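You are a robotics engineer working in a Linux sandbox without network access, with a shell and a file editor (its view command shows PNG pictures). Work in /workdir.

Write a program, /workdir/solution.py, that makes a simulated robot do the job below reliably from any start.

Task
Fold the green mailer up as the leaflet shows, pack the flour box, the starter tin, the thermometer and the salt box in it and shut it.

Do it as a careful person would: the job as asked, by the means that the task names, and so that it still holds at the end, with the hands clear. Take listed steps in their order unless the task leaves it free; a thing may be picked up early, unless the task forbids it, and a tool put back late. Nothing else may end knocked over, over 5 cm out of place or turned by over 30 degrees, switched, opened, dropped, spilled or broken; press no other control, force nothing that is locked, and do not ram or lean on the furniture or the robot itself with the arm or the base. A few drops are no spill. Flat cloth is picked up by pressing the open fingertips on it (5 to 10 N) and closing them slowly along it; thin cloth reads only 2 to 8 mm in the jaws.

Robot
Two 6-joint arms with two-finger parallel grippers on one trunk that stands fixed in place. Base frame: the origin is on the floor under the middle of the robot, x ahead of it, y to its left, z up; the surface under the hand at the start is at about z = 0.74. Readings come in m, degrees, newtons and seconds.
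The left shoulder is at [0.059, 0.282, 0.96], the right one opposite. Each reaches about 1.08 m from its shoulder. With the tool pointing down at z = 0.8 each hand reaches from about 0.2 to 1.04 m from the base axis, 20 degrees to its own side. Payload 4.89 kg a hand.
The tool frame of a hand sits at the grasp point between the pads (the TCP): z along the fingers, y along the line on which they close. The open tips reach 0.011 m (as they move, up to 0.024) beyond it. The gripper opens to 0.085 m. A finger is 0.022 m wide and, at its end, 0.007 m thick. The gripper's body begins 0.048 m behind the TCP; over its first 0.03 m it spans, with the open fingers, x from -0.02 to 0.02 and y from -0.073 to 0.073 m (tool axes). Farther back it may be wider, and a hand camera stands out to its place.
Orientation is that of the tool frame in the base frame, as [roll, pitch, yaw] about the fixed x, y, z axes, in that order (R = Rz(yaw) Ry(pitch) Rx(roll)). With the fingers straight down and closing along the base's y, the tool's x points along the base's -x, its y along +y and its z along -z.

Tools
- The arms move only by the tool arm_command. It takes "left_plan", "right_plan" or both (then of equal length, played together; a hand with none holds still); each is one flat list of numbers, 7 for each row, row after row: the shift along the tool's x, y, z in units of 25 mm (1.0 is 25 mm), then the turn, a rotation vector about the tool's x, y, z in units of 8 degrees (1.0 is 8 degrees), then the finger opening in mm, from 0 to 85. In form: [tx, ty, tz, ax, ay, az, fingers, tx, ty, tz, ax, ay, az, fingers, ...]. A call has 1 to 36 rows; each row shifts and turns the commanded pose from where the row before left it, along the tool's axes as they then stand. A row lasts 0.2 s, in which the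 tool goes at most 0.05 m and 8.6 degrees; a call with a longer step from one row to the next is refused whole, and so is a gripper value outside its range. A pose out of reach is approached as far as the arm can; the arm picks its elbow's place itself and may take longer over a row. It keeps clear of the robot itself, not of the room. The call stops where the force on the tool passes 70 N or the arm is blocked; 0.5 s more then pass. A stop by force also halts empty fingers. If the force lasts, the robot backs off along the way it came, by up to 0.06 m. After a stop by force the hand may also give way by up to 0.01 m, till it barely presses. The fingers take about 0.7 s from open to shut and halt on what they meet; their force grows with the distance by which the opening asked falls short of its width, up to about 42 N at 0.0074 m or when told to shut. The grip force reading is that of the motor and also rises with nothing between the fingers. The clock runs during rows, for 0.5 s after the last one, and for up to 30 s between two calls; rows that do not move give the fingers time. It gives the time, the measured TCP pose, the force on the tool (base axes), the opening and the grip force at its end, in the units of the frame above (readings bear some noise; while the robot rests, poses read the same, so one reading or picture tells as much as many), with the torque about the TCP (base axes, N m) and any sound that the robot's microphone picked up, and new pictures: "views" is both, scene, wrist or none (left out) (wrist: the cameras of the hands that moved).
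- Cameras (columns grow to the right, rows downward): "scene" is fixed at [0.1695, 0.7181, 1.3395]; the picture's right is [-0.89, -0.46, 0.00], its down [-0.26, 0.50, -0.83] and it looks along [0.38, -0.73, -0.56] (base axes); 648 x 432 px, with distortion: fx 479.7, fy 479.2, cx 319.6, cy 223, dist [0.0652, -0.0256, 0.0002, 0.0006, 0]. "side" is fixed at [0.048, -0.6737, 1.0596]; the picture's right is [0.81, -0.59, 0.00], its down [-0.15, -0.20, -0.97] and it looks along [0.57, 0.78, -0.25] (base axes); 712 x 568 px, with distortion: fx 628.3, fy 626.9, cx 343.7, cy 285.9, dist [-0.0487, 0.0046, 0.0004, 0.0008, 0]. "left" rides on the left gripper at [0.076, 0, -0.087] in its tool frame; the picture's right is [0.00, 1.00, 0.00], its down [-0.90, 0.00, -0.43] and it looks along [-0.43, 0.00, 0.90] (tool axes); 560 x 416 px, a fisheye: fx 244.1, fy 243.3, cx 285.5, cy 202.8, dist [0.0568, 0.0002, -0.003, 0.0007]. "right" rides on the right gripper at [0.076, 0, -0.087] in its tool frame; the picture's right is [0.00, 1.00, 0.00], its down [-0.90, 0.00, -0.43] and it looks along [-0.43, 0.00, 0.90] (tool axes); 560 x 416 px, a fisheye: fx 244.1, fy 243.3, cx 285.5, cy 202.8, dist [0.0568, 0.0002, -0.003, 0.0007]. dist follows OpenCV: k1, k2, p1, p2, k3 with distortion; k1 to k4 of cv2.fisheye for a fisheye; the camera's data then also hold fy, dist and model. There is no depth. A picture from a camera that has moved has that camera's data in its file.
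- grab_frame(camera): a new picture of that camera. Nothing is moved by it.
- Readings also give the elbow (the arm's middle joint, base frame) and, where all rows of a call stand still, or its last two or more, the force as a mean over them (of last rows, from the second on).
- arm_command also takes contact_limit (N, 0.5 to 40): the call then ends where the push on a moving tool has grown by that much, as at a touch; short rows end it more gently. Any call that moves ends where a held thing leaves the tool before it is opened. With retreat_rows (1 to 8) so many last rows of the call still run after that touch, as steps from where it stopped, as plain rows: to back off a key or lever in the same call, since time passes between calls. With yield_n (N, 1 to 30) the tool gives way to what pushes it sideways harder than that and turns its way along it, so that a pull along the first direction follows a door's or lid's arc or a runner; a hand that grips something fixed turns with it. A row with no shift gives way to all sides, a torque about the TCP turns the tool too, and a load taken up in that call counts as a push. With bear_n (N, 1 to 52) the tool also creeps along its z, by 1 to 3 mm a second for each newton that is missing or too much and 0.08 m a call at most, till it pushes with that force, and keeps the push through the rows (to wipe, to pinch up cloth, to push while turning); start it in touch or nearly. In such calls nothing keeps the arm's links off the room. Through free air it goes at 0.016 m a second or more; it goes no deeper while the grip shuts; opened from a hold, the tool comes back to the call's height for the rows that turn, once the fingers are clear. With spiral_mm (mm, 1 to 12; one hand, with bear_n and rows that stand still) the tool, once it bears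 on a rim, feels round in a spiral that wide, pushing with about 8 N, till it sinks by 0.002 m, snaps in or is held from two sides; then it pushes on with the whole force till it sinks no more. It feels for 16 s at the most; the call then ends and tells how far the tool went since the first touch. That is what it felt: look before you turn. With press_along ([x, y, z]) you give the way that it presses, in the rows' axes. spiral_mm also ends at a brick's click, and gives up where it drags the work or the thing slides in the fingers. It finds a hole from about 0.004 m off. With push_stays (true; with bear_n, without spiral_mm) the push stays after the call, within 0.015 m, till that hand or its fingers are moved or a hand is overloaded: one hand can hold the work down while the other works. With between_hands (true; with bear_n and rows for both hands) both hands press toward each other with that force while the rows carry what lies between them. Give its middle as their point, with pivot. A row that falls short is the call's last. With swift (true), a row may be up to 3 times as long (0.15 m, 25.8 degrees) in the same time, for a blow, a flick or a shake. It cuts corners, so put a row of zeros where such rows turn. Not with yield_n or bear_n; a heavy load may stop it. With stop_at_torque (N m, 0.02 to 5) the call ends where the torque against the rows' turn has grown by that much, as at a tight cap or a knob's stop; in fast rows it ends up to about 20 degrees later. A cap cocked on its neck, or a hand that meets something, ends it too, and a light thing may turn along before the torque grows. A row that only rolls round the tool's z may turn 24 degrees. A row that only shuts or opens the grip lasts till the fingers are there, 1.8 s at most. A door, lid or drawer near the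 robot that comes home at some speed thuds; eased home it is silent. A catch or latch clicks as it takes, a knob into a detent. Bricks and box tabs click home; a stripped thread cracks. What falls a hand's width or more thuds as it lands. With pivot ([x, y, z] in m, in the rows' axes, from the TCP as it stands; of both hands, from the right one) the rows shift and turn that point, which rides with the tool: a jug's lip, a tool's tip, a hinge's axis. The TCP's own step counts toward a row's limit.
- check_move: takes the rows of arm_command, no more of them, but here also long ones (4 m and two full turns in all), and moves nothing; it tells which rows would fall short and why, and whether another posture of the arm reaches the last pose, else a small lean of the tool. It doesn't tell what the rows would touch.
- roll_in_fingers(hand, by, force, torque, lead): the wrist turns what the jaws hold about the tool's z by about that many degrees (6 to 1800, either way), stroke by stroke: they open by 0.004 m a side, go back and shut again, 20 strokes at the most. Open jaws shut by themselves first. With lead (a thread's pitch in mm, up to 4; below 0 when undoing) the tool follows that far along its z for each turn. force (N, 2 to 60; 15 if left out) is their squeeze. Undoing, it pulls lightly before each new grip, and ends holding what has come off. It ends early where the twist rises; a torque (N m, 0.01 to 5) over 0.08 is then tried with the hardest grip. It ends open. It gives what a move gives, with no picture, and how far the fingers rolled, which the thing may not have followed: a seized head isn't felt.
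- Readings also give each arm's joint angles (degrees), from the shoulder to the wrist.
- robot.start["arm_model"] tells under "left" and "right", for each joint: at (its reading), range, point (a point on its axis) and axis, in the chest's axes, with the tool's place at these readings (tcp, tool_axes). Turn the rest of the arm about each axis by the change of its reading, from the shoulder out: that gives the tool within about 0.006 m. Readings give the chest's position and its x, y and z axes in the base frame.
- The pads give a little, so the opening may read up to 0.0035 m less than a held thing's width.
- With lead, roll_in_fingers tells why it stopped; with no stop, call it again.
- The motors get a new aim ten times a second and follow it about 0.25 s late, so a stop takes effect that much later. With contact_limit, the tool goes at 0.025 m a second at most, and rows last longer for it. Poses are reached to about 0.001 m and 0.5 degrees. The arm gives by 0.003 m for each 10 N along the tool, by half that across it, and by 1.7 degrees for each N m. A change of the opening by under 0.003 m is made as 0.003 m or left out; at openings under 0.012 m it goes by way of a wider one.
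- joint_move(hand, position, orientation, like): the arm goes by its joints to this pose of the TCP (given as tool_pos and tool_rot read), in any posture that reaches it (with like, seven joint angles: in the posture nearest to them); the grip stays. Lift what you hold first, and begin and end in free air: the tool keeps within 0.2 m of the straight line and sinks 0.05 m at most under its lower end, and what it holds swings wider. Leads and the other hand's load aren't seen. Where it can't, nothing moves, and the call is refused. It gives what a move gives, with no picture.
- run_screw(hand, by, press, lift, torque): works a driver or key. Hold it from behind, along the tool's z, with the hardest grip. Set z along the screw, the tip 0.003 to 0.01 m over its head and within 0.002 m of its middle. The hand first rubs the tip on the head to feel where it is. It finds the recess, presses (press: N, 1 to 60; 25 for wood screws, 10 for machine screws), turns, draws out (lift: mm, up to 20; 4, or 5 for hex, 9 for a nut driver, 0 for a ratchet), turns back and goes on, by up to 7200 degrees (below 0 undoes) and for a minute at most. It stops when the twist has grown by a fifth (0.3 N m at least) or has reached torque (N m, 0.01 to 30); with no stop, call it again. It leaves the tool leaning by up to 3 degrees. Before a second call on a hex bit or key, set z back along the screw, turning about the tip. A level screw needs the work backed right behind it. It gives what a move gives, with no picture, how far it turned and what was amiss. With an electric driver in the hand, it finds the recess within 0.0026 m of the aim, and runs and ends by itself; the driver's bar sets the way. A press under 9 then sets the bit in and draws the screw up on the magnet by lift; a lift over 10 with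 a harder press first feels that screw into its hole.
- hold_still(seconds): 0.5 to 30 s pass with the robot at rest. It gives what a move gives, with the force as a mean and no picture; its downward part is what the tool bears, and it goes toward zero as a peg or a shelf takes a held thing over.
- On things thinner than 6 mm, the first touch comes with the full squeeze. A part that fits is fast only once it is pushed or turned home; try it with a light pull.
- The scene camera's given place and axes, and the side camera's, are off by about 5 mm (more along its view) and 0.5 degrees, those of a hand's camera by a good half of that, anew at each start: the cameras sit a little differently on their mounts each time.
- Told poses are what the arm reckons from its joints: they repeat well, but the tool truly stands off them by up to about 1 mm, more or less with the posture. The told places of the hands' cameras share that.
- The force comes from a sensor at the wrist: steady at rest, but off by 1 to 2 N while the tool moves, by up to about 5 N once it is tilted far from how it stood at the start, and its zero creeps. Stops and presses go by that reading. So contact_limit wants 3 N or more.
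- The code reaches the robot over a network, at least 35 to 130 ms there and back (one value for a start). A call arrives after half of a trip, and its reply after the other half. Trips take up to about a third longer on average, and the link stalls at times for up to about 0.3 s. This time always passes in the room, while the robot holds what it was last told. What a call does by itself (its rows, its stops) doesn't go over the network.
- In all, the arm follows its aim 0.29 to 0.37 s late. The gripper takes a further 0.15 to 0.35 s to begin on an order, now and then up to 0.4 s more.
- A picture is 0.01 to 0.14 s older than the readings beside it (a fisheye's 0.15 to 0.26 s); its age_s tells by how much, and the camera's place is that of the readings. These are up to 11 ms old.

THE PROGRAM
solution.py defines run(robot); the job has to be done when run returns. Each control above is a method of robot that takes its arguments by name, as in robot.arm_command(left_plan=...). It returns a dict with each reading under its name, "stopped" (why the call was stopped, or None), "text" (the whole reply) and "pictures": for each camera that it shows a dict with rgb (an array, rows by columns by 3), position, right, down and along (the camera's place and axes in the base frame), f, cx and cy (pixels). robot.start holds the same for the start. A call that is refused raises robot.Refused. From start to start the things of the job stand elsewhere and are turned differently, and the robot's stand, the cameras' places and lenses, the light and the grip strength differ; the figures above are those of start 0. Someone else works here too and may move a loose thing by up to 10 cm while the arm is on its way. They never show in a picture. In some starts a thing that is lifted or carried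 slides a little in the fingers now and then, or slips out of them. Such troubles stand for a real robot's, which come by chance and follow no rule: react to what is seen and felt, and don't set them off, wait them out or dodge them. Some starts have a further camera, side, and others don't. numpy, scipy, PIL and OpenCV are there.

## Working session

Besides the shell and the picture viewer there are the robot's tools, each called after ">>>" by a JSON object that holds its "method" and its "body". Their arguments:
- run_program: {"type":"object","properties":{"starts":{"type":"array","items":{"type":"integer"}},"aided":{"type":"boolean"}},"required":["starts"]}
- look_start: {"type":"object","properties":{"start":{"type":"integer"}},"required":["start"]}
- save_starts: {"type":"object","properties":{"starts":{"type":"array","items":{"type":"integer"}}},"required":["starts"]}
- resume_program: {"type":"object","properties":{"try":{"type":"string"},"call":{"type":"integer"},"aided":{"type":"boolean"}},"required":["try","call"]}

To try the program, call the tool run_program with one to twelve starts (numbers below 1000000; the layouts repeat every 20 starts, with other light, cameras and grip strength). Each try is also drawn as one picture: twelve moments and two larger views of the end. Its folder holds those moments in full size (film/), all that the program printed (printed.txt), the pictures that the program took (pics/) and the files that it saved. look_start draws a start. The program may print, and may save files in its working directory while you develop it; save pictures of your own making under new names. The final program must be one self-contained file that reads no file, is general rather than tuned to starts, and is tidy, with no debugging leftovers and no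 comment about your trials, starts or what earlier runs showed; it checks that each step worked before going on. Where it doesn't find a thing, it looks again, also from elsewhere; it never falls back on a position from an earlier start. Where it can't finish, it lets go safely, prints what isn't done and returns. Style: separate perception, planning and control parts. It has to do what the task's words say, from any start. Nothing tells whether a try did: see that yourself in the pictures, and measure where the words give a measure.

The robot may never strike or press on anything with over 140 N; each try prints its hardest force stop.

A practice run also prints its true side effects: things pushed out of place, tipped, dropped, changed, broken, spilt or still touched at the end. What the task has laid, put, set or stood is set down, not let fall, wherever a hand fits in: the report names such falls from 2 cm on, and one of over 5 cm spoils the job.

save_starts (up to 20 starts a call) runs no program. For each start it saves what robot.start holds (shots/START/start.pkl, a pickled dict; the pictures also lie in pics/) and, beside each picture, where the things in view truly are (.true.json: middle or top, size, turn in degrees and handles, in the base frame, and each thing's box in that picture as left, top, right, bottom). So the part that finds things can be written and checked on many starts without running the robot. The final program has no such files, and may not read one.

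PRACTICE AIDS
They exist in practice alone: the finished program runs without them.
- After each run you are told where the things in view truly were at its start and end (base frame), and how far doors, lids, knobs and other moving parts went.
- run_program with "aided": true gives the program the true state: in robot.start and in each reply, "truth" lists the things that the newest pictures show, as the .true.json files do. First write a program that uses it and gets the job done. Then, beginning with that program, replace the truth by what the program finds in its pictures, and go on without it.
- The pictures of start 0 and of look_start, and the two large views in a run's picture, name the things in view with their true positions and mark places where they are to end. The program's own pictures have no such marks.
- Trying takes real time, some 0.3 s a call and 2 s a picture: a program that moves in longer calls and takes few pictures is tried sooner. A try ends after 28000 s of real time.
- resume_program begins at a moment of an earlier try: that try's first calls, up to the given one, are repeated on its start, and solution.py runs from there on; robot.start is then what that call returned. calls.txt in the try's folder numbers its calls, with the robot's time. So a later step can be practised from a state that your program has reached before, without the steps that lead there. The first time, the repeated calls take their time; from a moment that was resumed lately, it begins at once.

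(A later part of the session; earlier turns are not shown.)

```bash
cd /workdir && cat src/plan.py
```

```text
# ---------------------------------------------------------------- planning (all poses in the mailer's frame)

# A fold: the poses that bend the crease, the seconds for which it is held so that it sets, and the way out.
Stroke = namedtuple('Stroke', 'push dwell leave')
STIFFNESS = 2.3
EDGE_GIVE = 4.8
PACKING_LEAN = -14


def pause(pose):
    return [pose] * 3


def in_rows(starts, paths, step):
    """Cuts the hands' paths into equally many rows, none longer than `step` or 8 degrees."""
    rows, now = {side: [] for side in paths}, dict(starts)
    for i in range(max(map(len, paths.values()))):
        goals = {side: path[min(i, len(path) - 1)] for side, path in paths.items()}
        count = int(max(max(separation(now[side], goal) / (step, 8)) for side, goal in goals.items()) + 0.999) or 1
        for side, (q, Q, gap) in goals.items():
            p, R, _ = now[side]
            rows[side] += [(p + (q - p) * share, R @ turn(*(rotation_vector(R.T @ Q) * share)), gap)
                           for share in np.arange(1, count + 1) / count]
        now.update(goals)
    return rows


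def look_pose(side, yaw, lean=15):
    """Beside and above the mailer; further forward for the hand that the mailer's turn takes away from the robot."""
    return V(30 if side * yaw > -15 else -60, side * 215, 250), attitude(0, lean), 20


def overhead_pose(side):
    """The camera turned inward and looking straight down."""
    return V(20, side * 130, 200), attitude(90 * side, 0, 25 * side), 85


def search_poses(side):
    """Over the table on this side of the mailer, tilted forward and back in turn, so that the fingers hide different parts."""
    return [(V(x, side * y, 260), attitude(0, lean), 85) for x, y, lean in
            ((50, 290, 20), (130, 250, -15), (50, 380, 20), (130, 370, -15), (-70, 330, 20), (40, 300, -15), (50, 460, 20))]


def beside(side, pose):
    """A place in front of the mailer or on the hand's own side, clear of it however it is folded, turned as for this pose."""
    (x, y, z), R, gap = pose
    if x > -90 and side * y < 235:
        x, y = np.clip(x, -40, 100), side * 235
    return V(x, y, max(z, 190)), R, gap


def clearance(pose, mailer):
    """How near a hand in this pose comes to the mailer's edges."""
    edges = (mailer.carry(BORDER[0], np.c_[BORDER[1], np.zeros(len(BORDER[1]))]) - mailer.origin) @ mailer.axes
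    return cKDTree(edges).query(hand_points(pose))[0].min()


def crowding(spot):
    """By how much a thing at this spot is too near the built mailer and its standing lid for a hand to take it."""
    return np.interp(spot[0], [-140, 20, 90, 170], [150, 215, 215, 150]) - abs(spot[1])


def handier_place(mailer, things, wanted=()):
    """The (x, y, yaw) in the base frame, in easy reach of both arms, to which the mailer can slide past these things.

    It leaves room there for the folding, or for a hand to take the wanted things. None if it lies well enough.
    """
    now = V(*(mailer.place[key] for key in ('x', 'y', 'yaw')))
    flat_parts = BORDER[1][BORDER[0] == 0] if wanted else BORDER[1]
    footprint, working_room = cKDTree(flat_parts[flat_parts[:, 0] < 113]), cKDTree(flat_parts)

    def spots(points, x, y, yaw):
        return (np.reshape(points, (-1, 3))[:, :2] - (x, y)) @ turn(0, 0, yaw)[:2, :2]

    def cost(place):
        passed = np.vstack([spots(things, *step) for step in np.linspace(now, place, 4)[1:]])
        least = min([48, *footprint.query(passed)[0], *working_room.query(spots(things, *place))[0]])
        crowded = sum(max(0, crowding(spot) + 20) for spot in spots(wanted, *place))
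        return np.sum(np.abs((place - (600, 0, 0)) / (60, 70, 13)) ** 3) + ((48 - least) / 6) ** 2 + (crowded / 3) ** 2

    places = [V(now[0] + x, now[1] + y, now[2] * share)
              for x in range(-45, 106, 15) for y in range(-180, 181, 20) for share in np.linspace(0, 1, 7)]
    best = min(places, key=cost)
    return best if cost(best) < cost(now) - 1.2 else None


def base_hold():
    return tip_at(V(12, 0, CARD), attitude(0, 22), 85, x=-11)


def back_hold(side):
    return tip_at(V(90, 30 * side, CARD), attitude(-90 * side, 25, 10 * side), 0, x=11, y=7 * side)


def flap_hold(side):
    return tip_at(V(0, side * 185, CARD), attitude(-90 * side, 0, 30 * side), 76, x=11)


def rim_hold(side):
    return tip_at(V(-17, side * 95.5, 60.2), attitude(-90 * side, 0, 20 * side), 43, x=-3.5)


def wall_grip(side, gap, roll=0):
    """The jaws round the front wall, with the mailer rolled about its bottom edge on that hand's side."""
    p, R, _ = tip_at(V(-54.3, 35 * side, 34), attitude(-90 * side, 0, 32 * side), 0)
    rolled, edge = turn(-side * roll, 0, 0), V(0, 94 * side, 0)
    return edge + rolled @ (p - edge), rolled @ R, gap


def high_grip(side, gap):
    """The jaws round the top of the front wall, clear of the packed things and of a folded wing."""
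    return opened(tip_at(V(-54.3, 26 * side, 44), attitude(-90 * side, 0, 12 * side), 0), gap)


def at_front_edge(side, near, far, lean=0):
    """Both fingertips facing the front wall's free edge, each at (distance inside that edge, height over the table)."""
    dx, dz = np.subtract(near, far)
    spread = V(dx, side * np.sqrt(57 ** 2 - dx ** 2 - dz ** 2), dz)
    R = turn(*np.degrees(np.cross((0, side, 0), spread / 57))) @ attitude(0, -lean)
    return tip_at(V(far[0] - 112.5, -side * 28.5, far[1]) + spread / 2, R, 50, x=-11)


def edge_push(side, depth):
    return at_front_edge(side, (depth, -0.3), (depth - 5, 1))


def scoop_path(side, depth):
    """One finger drags the flat front wall's edge up, the other gets in lower and lifts the wall to 75 degrees."""
    def under(angle):
        x, _, z = on_panel('front', {'front': angle}, (-112.5, 0, 0))
        lean, trailing = np.interp(z, [8, 28], [0, 30]), np.interp(z, [18, 32], [1, 0])
        slope = max(angle, 90 - lean)
        tip = (V(x + 112.5 + depth - EDGE_GIVE, z) + np.interp(z, [25, 60], [6.5, 12]) * V(cos(slope), -sin(slope))
               + np.interp(angle + lean, [50, 90], [EDGE_GIVE, 0]) * V(cos(angle), -sin(angle)))
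        return at_front_edge(side, tip + trailing * V(-5, 7.5), tip, lean)

    handover = [at_front_edge(side, (depth + near, 9), (depth + far, 1.5)) for near, far in ((0.5, -5), (-2, 0.35), (-4.5, 0.35))]
    lift = [under(angle) for angle in (*np.linspace(8, 43, 14)[1:], *range(47, 76, 4))]
    back = under(45)
    return handover, lift, [under(65), under(55), back, shifted(back, -15, 0, 10), shifted(back, -25, 40 * side, 90)]


def off_table(pose):
    return backed(pose, max(0, 3 - hand_points(pose)[:, 2].min()) / -pose[1][2, 2])


def base_stroke(side, front):
    """Stands the base up by its creased front wall, which creases the back wall while that is held down."""
    def push(a, bend=5):
        spot = np.interp(a, [0, 30], [-100, -68]), -20 * side
        return off_table(behind('front', {'base': a, 'front': front + bend}, spot, attitude(0, -35, 10 * side)))

    start = shifted(push(0, -8), -10)
    return Stroke([shifted(start, z=100), *pause(shifted(start, z=20)), *pause(start), *(push(a) for a in range(0, 93, 4))], 3,
                  [*(push(a) for a in range(84, 29, -6)), shifted(push(30), -30, 40 * side, 40)])


def base_down(side):
    """Tips the blank from its back wall on to its base again, drawing it a little away from the leaflet."""
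    path = [tip_at(on_panel('base', {'base': a}, (5, 30 * side, CARD + 1)) - (np.interp(a, [25, 50], [10, 0]), 0, 0),
                   back_hold(side)[1], 0) for a in range(72, -1, -6)]
    return [shifted(path[0], 25, 0, 15), *path, *pause(path[-1]), shifted(path[-1], z=60)]


def back_stroke(side, angle):
    """Pushes the lid up and over from behind, slides down it to the back wall and folds that far over."""
    def push(a, distance):
        R = attitude(-90 * side, np.interp(a, [70, 110, 125, 150], [0, 20, 15, 5]), side * np.interp(a, [70, 115], [50, 12]))
        bend = np.interp(distance, [58, 200], [0, 9]) * np.clip((a - angle) / 40, 0, 1)
        panels = 'back' if distance < 58 else ['lid', 'tuck', f'{HAND[side]} wing']
        spot = 54.3 + distance, side * np.interp(a, [80, 115], [56, 0])
        return behind(panels, {'back': a, 'lid': bend}, spot, R, extra=1.5 * (distance < 100))

    start, end = push(angle - 12, 198), push(124, 48)[0]
    way_in = [shifted(start, -60, 130 * side, 100), *pause(shifted(start, 0, 80 * side))]
    over = [push(a, 198) for a in np.arange(angle - 12, 116, 6)]
    slide = [push(np.interp(distance, [48, 198], [128, 116]), distance) for distance in range(183, 47, -15)]
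    way_out = [(end + V(x, y * side, z), attitude(-90 * side, lean_x, lean_y * side), 0)
               for x, y, z, lean_x, lean_y in ((45, 0, 15, 25, 40), (75, 70, 30, 25, 45), (75, 160, 60, 0, 30))]
    return Stroke([*way_in, *over, *slide, *(push(a, 48) for a in range(132, 169, 3))], 12,
                  [*(push(a, 48) for a in range(164, 123, -8)), *way_out])


def front_stroke(side, angle):
    def push(a):
        R = attitude(0, np.interp(a, [20, 90, 150], [-35, -25, -15]), side * np.interp(a, [30, 110], [20, 10]))
        return off_table(behind('front', {'front': a}, (-100.3, -20 * side), R, extra=1.5 * (a > 100)))

    start = shifted(push(angle - 8), -10)
    over = [push(a) for a in (*np.arange(angle - 8, 130, 6), *range(132, 169, 3))]
    return Stroke([shifted(start, 0, 90 * side, 100), *pause(shifted(start, z=20)), *pause(start), *over], 14,
                  [*(push(a) for a in range(162, 69, -10)), shifted(push(72), -20, 20 * side, 40), shifted(push(72), -20, 80 * side, 90)])


def ear_stroke(side, wall):
    """Sweeps the ear of the front or back wall from its outside round to the inside of the mailer."""
    name, way = f'{HAND[side]} {wall} ear', 1 if wall == 'back' else -1

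    def push(a):
        angles = {'front': 90, 'back': np.interp(a, [30, 130], [92, 80]), name: a}
        lean_x = np.interp(a, [-40, 0, 100], [10, 0, -12] if wall == 'back' else [-20, -10, 0])
        R = attitude(0, lean_x, side * (48 if wall == 'back' else 25))
        return behind(name, angles, (way * 80, side * np.interp(a, [30, 100], [128, 124])), R)

    start = push(-65)
    way_in = [shifted(start, 15 * way, 90 * side, 110), shifted(start, 15 * way, 70 * side, 15), shifted(start, 15 * way)]
    return Stroke([*way_in, *(push(a) for a in range(-65, 156, 10))], 2,
                  [*(push(a) for a in range(143, 70, -12)), backed(shifted(push(71), 0, 5 * side), 100)])


def upright_stroke(side, angle):
    """Nudges a back wall that leans outward upright again, by way of the lid."""
    def push(a):
        return behind(['lid', f'{HAND[side]} wing'], {'back': a}, (150, 95 * side), attitude(0, 10, 45 * side))

    start = push(angle - 12)
    return Stroke([shifted(start, 0, 120 * side, 40), shifted(start, 0, 80 * side), start,
                   *(push(a) for a in np.linspace(angle - 6, 98, 9))], 1, [*pause(start), shifted(start, 0, 110 * side, 10)])


def under_side_flap(side):
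    pose = tip_at(V(-8, 192 * side, 31), attitude(0, -8, 60 * side), 0)
    return [shifted(pose, 0, 40 * side, 100), shifted(pose, 0, 60 * side), pose]


def astride_side_wall(side, gap, height, lean=0):
    """The tip of one finger just outside the side wall at this height, and the other finger over or inside the wall."""
    tip = V(-8, side * np.interp(gap, [10, 18], [95.5, 96.5]), height)
    return tip_at(tip, attitude(0, -8, side * lean), gap, y=side * gap / 2)


def side_wall_path(side):
    """Raises the flat side flap and rolls its inner panel over the ears."""
    tag = HAND[side]

    def push(a, b, c, distance, lean, gap):
        angles = {f'{tag} outer': a, f'{tag} top': b, f'{tag} inner': c}
        return behind(f'{tag} inner', angles, (-8, side * (158.7 + distance)), attitude(0, -8, side * lean), gap, -side)

    rise = [push(a, 7, 7, 40, np.interp(a, [35, 85], [60, 0]), np.interp(a, [60, 85], [0, 42])) for a in range(20, 91, 5)]
    roll = [push(91, b, 12, np.interp(b, [20, 78], [42, 36]), 0, 42) for b in range(14, 79, 8)]
    return rise + pause(rise[-1]) + roll + [astride_side_wall(side, 42, 58)]


def top_strip_stroke(side, outer):
    """Raises a side wall that has sprung open, and presses the narrow strip at its top flat."""
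    name = f'{HAND[side]} outer'

    def over(y, z, lean):
        return tip_at(V(-8, side * y, z), attitude(0, -8, side * lean), 0)

    rise = [behind(name, {name: a}, (-8, side * 143), attitude(0, -8, side * np.interp(a, [35, 85], [60, 35])), 0, -side)
            for a in np.arange(90, max(outer - 15, 19), -5)[::-1]]
    press = [over(*spot) for spot in (*[(101, 64, 35)] * 3, (97, 65, 33), (92, 65, 30), (89, 62, 15), (87, 57, 5), (87, 53, 0))]
    return Stroke([*pause(backed(rise[0], 60)), *rise, *press], 2, [over(88, 64, 0), over(105, 68, 20), over(165, 60, 35)])


def sprung_wall_path(side):
    """Stands a side wall that has sprung open up again with one finger, while the other goes over it."""
    end = astride_side_wall(side, 42, 46, 35)
    return [*pause(shifted(end, y=85 * side)), shifted(end, y=40 * side), *pause(end), astride_side_wall(side, 42, 40, 20)]


def squeeze_path(side, last_gap):
    """Swings the inner panel against the ears, rising meanwhile so that its tabs can ride over the base; ends in a light grip."""
    path = [astride_side_wall(side, gap, height) for gap, height in
            ((36, 17), (31, 15), (27, 16.5), (23, 19.5), (19, 22.5), (15, 25.5), (11, 28)) for _ in range(2)]
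    return path + pause(opened(path[-1], last_gap)) * 2


def on_side_wall(side):
    return tip_at(V(-7, 90 * side, 60), attitude(0, -14), 0, x=11)


def wing_stroke(side):
    name = f'{HAND[side]} wing'

    def push(a):
        angles = {**BUILT, 'lid': 9 * cos(a) * np.clip(a / 15, 0, 1), name: a}
        return behind(name, angles, (164.5, side * 121.5), attitude(0, np.interp(a, [0, 100], [0, -12]), 48 * side))

    start = push(-15)
    way_in = [shifted(start, 10, 90 * side, 70), shifted(start, 10, 50 * side), start]
    return Stroke([*way_in, *(push(a) for a in range(-10, 161, 10))], 18,
                  [*(push(a) for a in range(151, 66, -12)), backed(shifted(push(67), 0, 5 * side), 80)])


def pick_pose(item, centre, yaw, lean):
    """The open jaws across the item, their tips a little above the table."""
    return opened(tip_at(V(*centre[:2], 6), turn(0, 0, yaw) @ attitude(0, lean), item.width), item.width + 22)


def finger_room(item, centre, yaw):
    """The places, level with the item's top, through which the open fingers come down."""
    grid = [(x, side * (item.width / 2 + y), 0) for side in HAND for x in range(-15, 16, 5) for y in range(12, 33, 4)]
    return V(*centre[:2], item.height) + np.array(grid) @ turn(0, 0, yaw).T


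def place_pose(item):
    R = turn(item.side * item.tilt, 0, 0) @ attitude(0, PACKING_LEAN)
    tips = V(0, item.side * item.offset, CARD + item.level + 6 + item.width / 2 * sin(item.tilt))
    return opened(tip_at(tips, R, item.width), item.width - 5)


def carry_path(side, pick, place):
    """From the table round the standing lid to the side of the mailer, low over the other things."""
    (x, y, _), R, gap = pick
    y = side * max(side * y, 260)
    return [shifted(pick, z=38), (V(x, y, 66), R, gap), (V(-10, y, 66), place[1], gap), by_wall(side, place, 66)]


def by_wall(side, place, height):
    return V(-10, side * 200, height), *place[1:]


def lid_down(side, lid, tuck):
    """Brings the lid down by its tuck flap, goes over the flap's edge and draws that up and in, which creases the flap."""
    def on_flap(a):
        angles = {**BUILT, 'lid': a, 'tuck': max(tuck, np.clip(a / 5, 0, 3))}
        spot = 217.5 + np.interp(a, [64, 86], [30, 46]), 8 * side
        return behind('tuck', angles, spot, attitude(0, np.interp(a, [10, 50], [15, 0])), 30)

    def at_edge(x, z, lean):
        return backed(tip_at(V(x, 8 * side, z), attitude(0, lean), 30, x=-11), -14)

    down = [on_flap(a) for a in np.arange(86, lid - 16, -6)[::-1]]
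    draw = [at_edge(*spot) for spot in ((-88, 32, 0), (-84, 44, 0), (-77, 57, 0), (-67, 70, -3), (-56, 80, -6), (-40, 84, -14))]
    way_in = [shifted(down[0], 15, 150 * side, 10), shifted(down[0], 15, 0, 10)]
    way_out = [shifted(draw[-1], x, 0, z) for x, z in ((-25, 5), (-50, 30), (-50, 75))]
    return way_in + down, pause(draw[0]) + draw[1:] + pause(draw[-1]) + way_out


def tuck_path(side, lid, tuck):
    """Curls the creased tuck flap under with a fingertip and drags it down inside the front wall."""
    def on_flap(a, b, give):
        spot = on_panel('tuck', {**BUILT, 'lid': a, 'tuck': b}, (217.5 + 28, 8 * side, give))
        return tip_at(spot, attitude(0, np.interp(a + b, [120, 160, 180], [-35, -25, -18])), 30, x=-11)

    curl = [on_flap(lid + 2, b, np.interp(b, [tuck, 113], [0, 5])) for b in np.linspace(tuck, 113, 8)]
    drag = [on_flap(a, np.interp(a, [62, 71], [113, 108]), 5) for a in np.linspace(lid + 2, 71, 7)]
    return [shifted(curl[0], -10, 0, 45), shifted(curl[0], -5, 0, 20), *curl, *pause(curl[-1]), *drag, *pause(drag[-1]),
            shifted(drag[-1], -14), shifted(drag[-1], -20, 0, 55)]


def on_lid(side):
    return tip_at(V(-36, 8 * side, 61.2), attitude(0, -10), 30, x=11)
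```

```bash
cd /workdir && cat src/geo.py src/see.py
```

```text
"""Folds the green mailer, packs the four things in it and shuts it.

Lengths are in millimetres and angles in degrees. A pose is (TCP, rotation, opening). A side is 1 (left) or -1 (right).
The mailer's frame has its origin on the table under the middle of the base, x toward the lid and z up.
"""
import copy
import re
from collections import namedtuple
from contextlib import suppress

import cv2
import numpy as np
from scipy.spatial import cKDTree
from scipy.spatial.transform import Rotation

HAND = {1: 'left', -1: 'right'}
UP = np.array([0.0, 0.0, 1.0])
TABLE = 740.0


# ---------------------------------------------------------------- geometry

def V(*values):
    return np.array(values, float)


def unit(v):
    return np.asarray(v, float) / np.linalg.norm(v)


def sin(degrees):
    return np.sin(np.radians(degrees))


def cos(degrees):
    return np.cos(np.radians(degrees))


def turn(*vector):
    """Rotation matrix of a rotation vector in degrees."""
    return cv2.Rodrigues(np.radians(V(*vector)))[0]


def rotation_vector(R):
    return Rotation.from_matrix(R).as_rotvec(degrees=True)


def attitude(spin=0, lean_x=0, lean_y=0):
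    """Fingers down, spun about the vertical, then with the wrist leaning toward +x and +y."""
    return turn(-lean_y, lean_x, 0) @ turn(0, 0, spin) @ np.diag([-1.0, 1.0, -1.0])


def tip_length(gap):
    """How far the fingertips reach beyond the TCP at this opening."""
    return np.sqrt(57.5 ** 2 - (gap / 2 - 6) ** 2) - 33


def tip_at(point, R, gap, x=0, y=0):
    """Pose (TCP, rotation, opening) that puts the point (x, y) of the fingertips' plane at `point`."""
    return np.asarray(point, float) - R @ V(x, y, tip_length(gap)), R, gap


def shifted(pose, x=0, y=0, z=0):
    return pose[0] + V(x, y, z), pose[1], pose[2]


def backed(pose, distance):
    """The pose drawn back along the fingers."""
    return pose[0] - pose[1][:, 2] * distance, pose[1], pose[2]


def opened(pose, gap):
    return pose[0], pose[1], gap


def separation(a, b):
    """The distance and the angle between two poses."""
    return V(np.linalg.norm(b[0] - a[0]), np.linalg.norm(rotation_vector(a[1].T @ b[1])))


def outline_points(polygon, spacing):
    polygon = np.asarray(polygon, float)
    return np.vstack([np.linspace(a, b, int(np.linalg.norm(b - a) / spacing) + 2)[:-1]
                      for a, b in zip(polygon, np.roll(polygon, -1, 0))])


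def finger_parts(gap, side):
    """Surface points of one finger, of its outer link and of its inner link, in the tool frame."""
    g, z = gap / 2, tip_length(gap)
    knuckle = np.interp(gap, [0, 85], [61, 73])
    parts = [(11, 1.5, [(g, z), (g + 7, z), (g + 7, z - 6), (g + 14, z - 12), (g + 14, z - 37), (g, z - 37)]),
             (14, 4, [(g, z - 37), (g + 14, z - 30), (g + 31, z - 48), (knuckle, -62), (knuckle - 5, -80), (35, -85)]),
             (19, 4, [(g + 2, z - 42), (g + 12, z - 42), (19, -77), (7, -77)])]
    return [np.vstack([np.c_[np.full(len(p), x), side * p[:, 0], p[:, 1]] for x in (-half, 0, half)])
            for half, spacing, polygon in parts for p in [outline_points(polygon, spacing)]]


def finger_points(gap, sides=(1, -1)):
    return np.vstack([part for side in sides for part in finger_parts(gap, side)])


def body_points():
    """Surface points of the gripper's body, the wrist and the camera in the tool frame."""
    ring = np.array([(cos(a), sin(a)) for a in range(0, 360, 15)])
    shells = [(28, -66), (38, -78)] + [(40, z) for z in range(-90, -150, -12)] + [(45, z) for z in range(-150, -300, -15)]
    camera = [(x, y, z) for x in (45, 70, 95) for y in (-22, 0, 22) for z in (-80, -100, -120)]
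    plug = [(-65, y, z) for y in (-15, 15) for z in (-75, -105)]
    palm = [(x, y, -48) for x in (-20, 20) for y in (-26, 0, 26)]
    return np.vstack([np.c_[r * ring, np.full(len(ring), z)] for r, z in shells] + [camera, plug, palm])


BODY = body_points()


def hand_points(pose):
    p, R, gap = pose
    return p + np.vstack([finger_points(gap), BODY]) @ R.T


CARD = 3.0


def mailer_panels():
    """name: (parent, point of the crease, direction away from the crease, outline), as the blank lies flat."""
    def box(x0, x1, y0, y1):
        return [(x0, y0), (x1, y0), (x1, y1), (x0, y1)]
    notch = [(-112.5 + 10.7 * sin(a), 11 * cos(a)) for a in range(0, 181, 30)]
    tuck = [(217.5, 77.5)] + [(248 + 21.5 * sin(a), 56 + 21.5 * cos(a)) for a in range(0, 91, 15)]
    ear = [(58, 92), (58, 136), (62, 140), (94.5, 140), (108.5, 117), (110.2, 92)]
    wing = [(115, 82.5), (116.3, 92), (119.5, 99), (127, 108.3), (137.5, 117.6), (160, 131.3), (193.8, 131.3), (212, 82.5)]
    panels = {
        'base': (None, (54.3, 0), (-1, 0), box(-54.3, 54.3, -94, 94)),
        'front': ('base', (-54.3, 0), (-1, 0), [(-54.3, -92), (-54.3, 92), (-112.5, 92)] + notch + [(-112.5, -92)]),
        'back': ('base', (54.3, 0), (1, 0), box(54.3, 112.5, -92, 92)),
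        'lid': ('back', (112.5, 0), (1, 0), box(112.5, 217.5, -82.5, 82.5)),
        'tuck': ('lid', (217.5, 0), (1, 0), tuck + [(x, -y) for x, y in tuck[::-1]])}
    for side, tag in HAND.items():
        for name, parent, y, outline in (
                ('front ear', 'front', 92, [(-x, y) for x, y in ear]),
                ('back ear', 'back', 92, ear),
                ('wing', 'lid', 82.5, wing),
                ('outer', 'base', 94, box(-55.3, 55.3, 94, 152.7)),
                ('top', tag + ' outer', 151.2, box(-51.5, 51.5, 151.2, 158.7)),
                ('inner', tag + ' top', 158.7, [(-51, 158.7), (51, 158.7), (48.4, 214.5), (-48.4, 214.5)])):
            panels[f'{tag} {name}'] = (parent, (0, side * y), (0, side), [(a, side * b) for a, b in outline])
    return panels


PANELS = mailer_panels()
BUILT = {'front': 90, 'back': 90, **{f'{tag} {name}': 90 for tag in HAND.values()
                                     for name in ('front ear', 'back ear', 'outer', 'top', 'inner')}}

# Each thing goes into the mailer on its `side`, `offset` from the middle and `level` above the base.
# `tilt` leans the hand away from the side wall while it sets the thing down.
Item = namedtuple('Item', 'name colour length width height round side offset level tilt')
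ITEMS = (Item('flour box', 'blue', 70, 46, 17, False, 1, 33, 0, 7),
         Item('starter tin', 'white', 51, 51, 18, True, 1, 36, 17, 4),
         Item('thermometer', 'red', 48, 48, 17, False, -1, 32, 0, 7),
         Item('salt box', 'white', 55, 38, 17, False, -1, 32, 17, 0))


def panel_frames(angles):
    """For each panel, the (R, t) that takes a point of the flat blank to its place in the mailer's frame."""
    frames = {None: (np.eye(3), np.zeros(3))}
    for name, (parent, crease, away, _) in PANELS.items():
        R, t = frames[parent]
        if angles.get(name):
            fold, crease = turn(*(V(away[1], -away[0], 0) * angles[name])), V(*crease, CARD / 2)
            R, t = R @ fold, t + R @ (crease - fold @ crease)
        frames[name] = R, t
    return frames


def on_panel(name, angles, flat):
    R, t = panel_frames(angles)[name]
    return np.asarray(flat, float) @ R.T + t


def within(polygon, points):
    """Which of the 2-D points lie inside the polygon."""
    a = np.asarray(polygon, float)
    b = np.roll(a, -1, 0)
    x, y = points[:, :1], points[:, 1:2]
    crossing = (a[:, 1] > y) != (b[:, 1] > y)
    return (crossing & (x < a[:, 0] + (y - a[:, 1]) * (b[:, 0] - a[:, 0]) / (b[:, 1] - a[:, 1] + 1e-9))).sum(1) % 2 == 1


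def behind(names, angles, spot, R, gap=0, side=0, extra=0):
    """Pose in which a finger (side 0: both), aimed at this spot of the flat blank, just touches the panels' outside."""
    names = [names] if isinstance(names, str) else names
    Q, t = panel_frames(angles)[names[0]]
    pose = tip_at(Q @ V(*spot, 0) + t, R, gap, y=side * (gap / 2 + 3.5))
    fingers = finger_points(gap, (side,) if side else (1, -1))
    flat = (pose[0] + fingers @ R.T - t) @ Q
    depth = flat[np.any([within(PANELS[name][3], flat) for name in names], 0), 2]
    return pose[0] - Q[:, 2] * ((depth.max() if len(depth) else 0) - extra), R, gap


# ---------------------------------------------------------------- perception

class Mailer:
    """Where the mailer is taken to be, and how far each crease is folded."""

    def __init__(self, x, y, yaw):
        self.place = {'x': x, 'y': y, 'z': TABLE, 'yaw': yaw}
        self.angles = dict.fromkeys(PANELS, 0.0)

    @property
    def origin(self):
        return V(self.place['x'], self.place['y'], self.place['z'])

    @property
    def axes(self):
        return turn(0, 0, self.place['yaw'])

    def to_base(self, pose):
        return self.origin + self.axes @ pose[0], self.axes @ pose[1], pose[2]

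    def from_base(self, pose):
        return (pose[0] - self.origin) @ self.axes, self.axes.T @ pose[1], pose[2]

    def frames(self):
        """Rotations and shifts, panel by panel, from the flat blank to the base frame."""
        frames, axes = panel_frames(self.angles), self.axes
        return (axes @ np.array([frames[name][0] for name in PANELS]),
                self.origin + np.array([frames[name][1] for name in PANELS]) @ axes.T)

    def carry(self, panels, flat):
        """Base-frame places of points of the flat blank, each on the panel with that index."""
        R, t = self.frames()
        return np.einsum('nij,nj->ni', R[panels], flat) + t[panels]


def border_table():
    """Points round all panels: the panel's index, the point, and the way along the border."""
    borders = [outline_points(outline, 5) for *_, outline in PANELS.values()]
    along = np.vstack([np.roll(border, -1, 0) - border for border in borders])
    panels = np.concatenate([np.full(len(border), i) for i, border in enumerate(borders)])
    return panels, np.vstack(borders), along


BORDER = border_table()


class Eye:
    """What has been learnt of one hand's camera: the table's colour in it, and how far its mount is off."""

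    def __init__(self, picture):
        pixels = picture['rgb'][20:220, 120:440].reshape(-1, 3).astype(float)
        wood = (pixels[:, 0] > pixels[:, 1]) & (pixels[:, 1] > 1.08 * pixels[:, 2])
        self.table_colour = np.median(pixels[wood] if wood.any() else pixels, 0)
        self.error = np.zeros(6)


class View:
    """One picture of a hand's camera, with colours measured against the table's."""

    def __init__(self, picture, eye, pose, other_hand):
        self.eye, self.picture = eye, picture
        self.position = np.asarray(picture['position'], float) * 1000
        self.axes = np.array([picture['right'], picture['down'], picture['along']], float)
        self.colour = (cv2.GaussianBlur(picture['rgb'].astype(np.float32), (0, 0), 0.7) + 3) / np.float32(eye.table_colour + 3)
        self.open = self.unhidden(pose, other_hand)
        green_over_red, blue_over_green = hues(self.colour)
        self.green = (green_over_red > 0.3) & (blue_over_green < 0.22)
        self.vote = np.where(self.green, 1, -1) * self.open

    def unhidden(self, own_hand, other_hand):
        """Pixels that lie in the lens's circle and are covered by neither hand."""
        mask = np.zeros(self.colour.shape[:2], np.uint8)
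        cv2.circle(mask, (round(self.picture['cx']), round(self.picture['cy'])), 272, 1, -1)
        for (p, R, gap), body in ((own_hand, BODY[(np.hypot(*BODY[:, :2].T) < 39) & (BODY[:, 2] < -60)]), (other_hand, BODY)):
            for part in [body] + [part for side in HAND for part in finger_parts(gap, side)]:
                cv2.fillConvexPoly(mask, cv2.convexHull(np.int32(self.project(p + part @ R.T))), 0)
        return cv2.erode(mask, np.ones((13, 13), np.uint8), borderValue=0) > 0

    def project(self, points):
        error, picture = self.eye.error, self.picture
        local = ((points - self.position) @ self.axes.T - error[:3]) @ turn(*error[3:])
        radius = np.hypot(local[..., 0], local[..., 1]) + 1e-9
        angle = np.minimum(np.arctan2(radius, local[..., 2]), 1.7)
        bent = angle * np.polyval([*picture['dist'][::-1], 1], angle ** 2)
        return local[..., :2] * (bent / radius)[..., None] * (picture['f'], picture['fy']) + (picture['cx'], picture['cy'])

    def visible_border(self, mailer):
        """The border points on those faces of the panels that are turned to the camera."""
        panels, points, _ = BORDER
        R, t = mailer.frames()
        inner_face = np.einsum('ni,ni->n', self.position - t, R[:, :, 2]) > CARD / 2
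        return np.c_[points, CARD * inner_face[panels]]

    def cover(self, mailer):
        """The pixels that the mailer would fill."""
        panels = BORDER[0]
        pixels = np.int32(16 * self.project(mailer.carry(panels, self.visible_border(mailer))))
        mask = np.zeros(self.colour.shape[:2], np.uint8)
        for i in range(len(PANELS)):
            cv2.fillPoly(mask, [pixels[panels == i]], 1, shift=4)
        return mask

    def from_above(self, centre, span, step=1.0):
        """Colours and visibility of a level square round a point; columns run along x, rows along y."""
        offsets = np.arange(-span, span + 1, step)
        pixels = self.project(centre + np.dstack([*np.meshgrid(offsets, offsets), np.zeros((len(offsets),) * 2)]))
        return sample(self.colour, pixels), sample(self.open, pixels) > 0.99


def hues(colour):
    """How much greener than red, and bluer than green, a colour is than the table's."""
    logs = np.log(np.maximum(colour, 1e-3))
    return logs[..., 1] - logs[..., 0], logs[..., 2] - logs[..., 1]


def sample(image, pixels):
    """Interpolated values of the image at a 2-D array of pixels; zero outside it."""
    return cv2.remap(np.float32(image), np.float32(pixels), None, cv2.INTER_LINEAR)


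def silhouette_edges(view, mailer, reach):
    """Matches points of the mailer's silhouette with the nearest end of the green across it.

    Gives their panels, places on the blank, normals in the picture and matched pixels, and how many were sought.
    """
    panels, _, along = BORDER
    flat = view.visible_border(mailer) + np.c_[along / 2, np.zeros(len(along))]
    pixels = view.project(mailer.carry(panels, flat))
    tangent = view.project(mailer.carry(panels, flat + np.c_[along / 10, np.zeros(len(along))])) - pixels
    normal = tangent[:, ::-1] * (1, -1) / (np.linalg.norm(tangent, axis=1, keepdims=True) + 1e-9)

    def across(image, distances):
        return sample(image, pixels[:, None] + normal[:, None] * np.asarray(distances, float)[:, None])

    covered = across(view.cover(mailer), (-5, -2.5, 2.5, 5))
    balance = covered @ (1, 1, -1, -1)
    normal *= np.where(balance < 0, -1, 1)[:, None]
    sought = (np.abs(balance) > 1.9) & (across(view.open, (-3, 0, 3)).min(1) > 0.99)
    distances = np.arange(-reach - 3, reach + 3.1, 0.5)
    greenness = across(view.colour[..., 1] - view.colour[..., 0], distances)
    green, clear = across(view.green, distances) > 0.5, across(view.open, distances) > 0.99
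    fall = greenness[:, :-2] - greenness[:, 2:]
    before, peak, after = fall[:, 4:-6], fall[:, 5:-5], fall[:, 6:-4]
    edge = (peak > before) & (peak >= after) & (peak > 0.012) & green[:, 1:-11] & ~green[:, 11:-1] & clear[:, 11:-1]
    nearest = np.argmax(edge * peak / (1 + np.abs(distances[6:-6]) / 3), 1)
    rows = np.flatnonzero(sought & edge.any(1))
    before, peak, after = (values[rows, nearest[rows]] for values in (before, peak, after))
    offset = distances[6:-6][nearest[rows]] + 0.25 * (after - before) / (2 * peak - before - after)
    return panels[rows], flat[rows], normal[rows], pixels[rows] + normal[rows] * offset[:, None], sought.sum()


def fit(views, mailer, creases=(), cameras=False, reaches=(16, 10, 6, 4, 3, 3)):
    """Moves the mailer's place, these creases and perhaps the cameras' mounts till its silhouette fits the views.

    Gives, for each view, the share of the silhouette that then lies on an edge of the green.
    """
    unknowns = [(mailer.place, 'x', 30), (mailer.place, 'y', 30), (mailer.place, 'yaw', 15)]
    unknowns += [(mailer.angles, name, 6) for name in creases]
    if cameras:
        unknowns += [(eye.error, i, 2.5 if i < 3 else 0.3) for eye in {view.eye for view in views} for i in range(6)]
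    spread = np.array([sigma for *_, sigma in unknowns])
    moved = np.zeros(len(unknowns))
    for reach in reaches:
        edges = [silhouette_edges(view, mailer, reach) for view in views]

        def misses():
            return np.concatenate([np.sum((view.project(mailer.carry(panels, flat)) - pixels) * normal, 1)
                                   for view, (panels, flat, normal, pixels, _) in zip(views, edges)])

        miss, slopes = misses(), []
        for holder, key, _ in unknowns:
            holder[key] += 0.05
            slopes.append((misses() - miss) / 0.05)
            holder[key] -= 0.05
        slopes, step = np.array(slopes).T, np.zeros(len(unknowns))
        for _ in range(5):
            weighted = slopes.T / (1 + ((miss + slopes @ step) / (reach / 3)) ** 2)
            step = -np.linalg.solve(weighted @ slopes + np.diag(spread ** -2.0), weighted @ miss + moved / spread ** 2)
        for (holder, key, _), change in zip(unknowns, step):
            holder[key] += change
        moved += step
    close = np.split(np.abs(misses()) < 1.5, np.cumsum([len(edge[0]) for edge in edges]))
    return [hits.sum() / max(edge[-1], 20) for hits, edge in zip(close, edges)]


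def search(views, mailer, span, swing):
    """Puts the mailer, folded as it is, where most of it falls on green, within this distance and turn of its place."""
    panels, points, _ = BORDER
    middles = np.array([points[panels == i].mean(0) for i in range(len(PANELS))])
    inner = np.c_[0.85 * points + 0.15 * middles[panels], np.full(len(points), CARD / 2)]
    shape = ((mailer.carry(panels, inner) - mailer.origin) @ mailer.axes)[::7]
    votes = [cv2.GaussianBlur(np.float32(view.vote), (0, 0), 3) for view in views]
    for span, swing, steps in ((span, swing, round(span / 9) + 1), (18, 7, 7)):
        offsets = np.linspace(-span, span, steps)
        places = mailer.origin + np.array([(x, y, 0) for x in offsets for y in offsets])
        yaws = mailer.place['yaw'] + np.linspace(-swing, swing, max(round(swing / 4), 5))
        scores = [sum(sample(vote, view.project(places[:, None] + shape @ turn(0, 0, yaw).T)).sum(1)
                      for view, vote in zip(views, votes)) for yaw in yaws]
        best_yaw, best_place = np.unravel_index(np.argmax(scores), np.shape(scores))
        mailer.place.update(x=places[best_place, 0], y=places[best_place, 1], yaw=yaws[best_yaw])


def agreement(views, mailer):
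    """Green pixels less other pixels in the area that the mailer would fill."""
    return sum(np.sum(view.vote * view.cover(mailer)) for view in views)


def choose(views, mailer, choices):
    """Folds some creases in that one of these ways which agrees best with the views; in doubt, they stay as they are."""
    choices, scores = [{name: mailer.angles[name] for name in choices[0]}, *choices], []
    for angles in choices:
        mailer.angles.update(angles)
        scores.append(agreement(views, mailer) - 60 * (angles != choices[0]))
    mailer.angles.update(choices[int(np.argmax(scores))])


def loose_creases(mailer):
    """The creases whose angles can be measured. One that stands at exactly 90 degrees is locked."""
    angles = mailer.angles
    hidden = ('ear', 'wing') if angles['lid'] > 20 else ('ear',)
    return [name for name, angle in angles.items()
            if angle != 90 and (angle > 10 and not name.endswith(hidden) or name == 'lid' and angles['back'] == 90)]


def locate(views, mailer, doubts):
    """Brings the mailer's place and angles into line with the views, and tells how well they then fit."""
    def refined(trial):
        fit(views, trial, reaches=(16, 10, 6))
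        for choices in doubts:
            choose(views, trial, choices)
        return np.mean(fit(views, trial, loose_creases(trial))), trial

    def after_search():
        trial = copy.deepcopy(mailer)
        search(views, trial, 130, 36)
        return refined(trial)

    support, best = refined(copy.deepcopy(mailer))
    if support < 0.6:
        support, best = max((support, best), after_search(), key=lambda result: result[0])
    mailer.place, mailer.angles = best.place, best.angles
    return support


def displaced(earlier, view, mailer):
    """Whether the view shows the mailer clearly elsewhere than an earlier view of the same camera did."""
    then, now = copy.deepcopy(mailer), copy.deepcopy(mailer)
    fit([earlier], then)
    if fit([view], now)[0] < 0.4:
        search([view], now, 130, 36)
        fit([view], now)
    shift = np.linalg.norm(now.origin - then.origin) + 1.5 * abs(now.place['yaw'] - then.place['yaw'])
    return shift > 7 and agreement([view], now) > 1.03 * agreement([view], then)


def table_colour(view, mailer):
    """The usual colour in the picture at some distance round the flat blank."""
    cover = view.cover(mailer)
    ring = cv2.dilate(cover, np.ones((51, 51), np.uint8)) > cv2.dilate(cover, np.ones((21, 21), np.uint8))
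    return np.median(view.picture['rgb'][ring & view.open], 0)


Sighting = namedtuple('Sighting', 'centre yaw')


def item_mask(colour, item):
    green_over_red, blue_over_green = hues(colour)
    if item.colour == 'blue':
        return (green_over_red > 0.18) & (blue_over_green > np.maximum(0.27, green_over_red - 0.2))
    if item.colour == 'red':
        return green_over_red < -0.22
    table = cv2.medianBlur(np.uint8(np.clip(colour[..., 2] * 100, 0, 255)), 121) / 100
    return (colour[..., 2] > 1.2 * table) & (blue_over_green > 0.05) & (np.abs(green_over_red - 0.05) < 0.25)


def patches(mask):
    """Convex hulls of the mask's patches, each alone and joined with its close neighbours."""
    for bridge in (5, 25):
        count, labels, boxes, _ = cv2.connectedComponentsWithStats(cv2.dilate(mask, np.ones((bridge, bridge), np.uint8)))
        for label, (x, y, width, height, _) in list(enumerate(boxes))[1:count]:
            window = np.s_[y:y + height, x:x + width]
            yield cv2.convexHull(cv2.findNonZero(mask[window] * (labels[window] == label))) + np.int32((x, y))


def find_item(view, item, around, span):
    """Where the item stands, if its top lies within this (x, y) distance of a point at the top's height; else None."""
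    half = np.max(span) + 60
    colour, seen = view.from_above(around, half)
    mask = cv2.medianBlur(np.uint8(item_mask(colour, item) & seen), 3)
    best, least = None, 15
    for hull in patches(mask):
        middle, (length, width), yaw = cv2.minAreaRect(hull)
        filled = cv2.contourArea(hull) / max(length * width, 1)
        middle = around[:2] - half + middle
        if item.colour != 'white':
            flank = (view.position[:2] - middle) * item.height / 2 / (view.position[2] - around[2])
            middle -= flank / 2
            length, width = (length, width) - np.abs(flank @ turn(0, 0, yaw)[:2, :2])
        if length < width:
            length, width, yaw = width, length, yaw + 90
        misfit = abs(length - item.length) + abs(width - item.width) + 35 * abs(filled - (0.8 if item.round else 0.94))
        ring = V(*middle, around[2]) + [(item.length / 2 + 25) * V(cos(a), sin(a), 0) for a in range(0, 360, 10)]
        if misfit < least and np.all(np.abs(middle - around[:2]) <= span) and clutter(view, ring) < 0.6:
            best, least = Sighting(V(*middle, around[2] - item.height), yaw), misfit
    return best


def clutter(view, points):
    """The share of these points, taken level with the things' tops, at which the view doesn't show bare table."""
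    green_over_red, blue_over_green = hues(sample(view.colour, view.project(points)[None]))
    return np.mean((np.abs(green_over_red) > 0.15) | (np.abs(blue_over_green) > 0.1))
```

```bash
cd /workdir; cat mk; cat dry; cat dev/mkres.py; ls dev
```

```text
#!/bin/bash
# ./mk : final program;  ./mk dev [extra.py] : with the logging shim
cd /workdir
cat src/geo.py src/see.py src/plan.py src/control.py > solution.py
if [ "$1" = dev ]; then cat dev/shim.py ${2:-/dev/null} >> solution.py; fi
python3 -m py_compile solution.py && rm -rf __pycache__
#!/bin/bash
(python3 dev/fake.py 0 0 1 2 3 4 5 6 7 8 9 > tmp/f0.txt 2>&1 &  python3 dev/fake.py 0 10 11 12 13 14 15 16 17 18 19 > tmp/f1.txt 2>&1; wait); cat tmp/f0.txt tmp/f1.txt | sed 's/ t=.*//' | cut -c1-130
#!/usr/bin/env python3
# mkres.py RUN CALL [extra.py...] : dev build that resumes at the LOOK with this call number
import sys,glob,subprocess
run,call=sys.argv[1],int(sys.argv[2])
l=next(x for x in open(glob.glob(f'runs/{run}*')[0]+'/log.txt') if x.strip().startswith(f'STATE {call} '))
s=l.strip().split(' ',2)[2]
open('tmp/res.py','w').write(f'RESUME=dict({s},call={call})\n'+''.join(open(f).read() for f in sys.argv[3:]))
subprocess.run(['./mk','dev','tmp/res.py'])
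armarm.py
body.py
body2.py
bundle.py
cam.py
clr.py
core.py
ed.py
fake.py
feas.py
folded.py
geo.py
items.py
items2.py
kin.py
lay.py
looks.py
m.py
mkres.py
outline.py
p_edge.py
peek.py
probe.py
pt.py
sheet.py
shim.py
shut.py
steps.py
tucksim.py
variants.py
x1.py
x2.py
```

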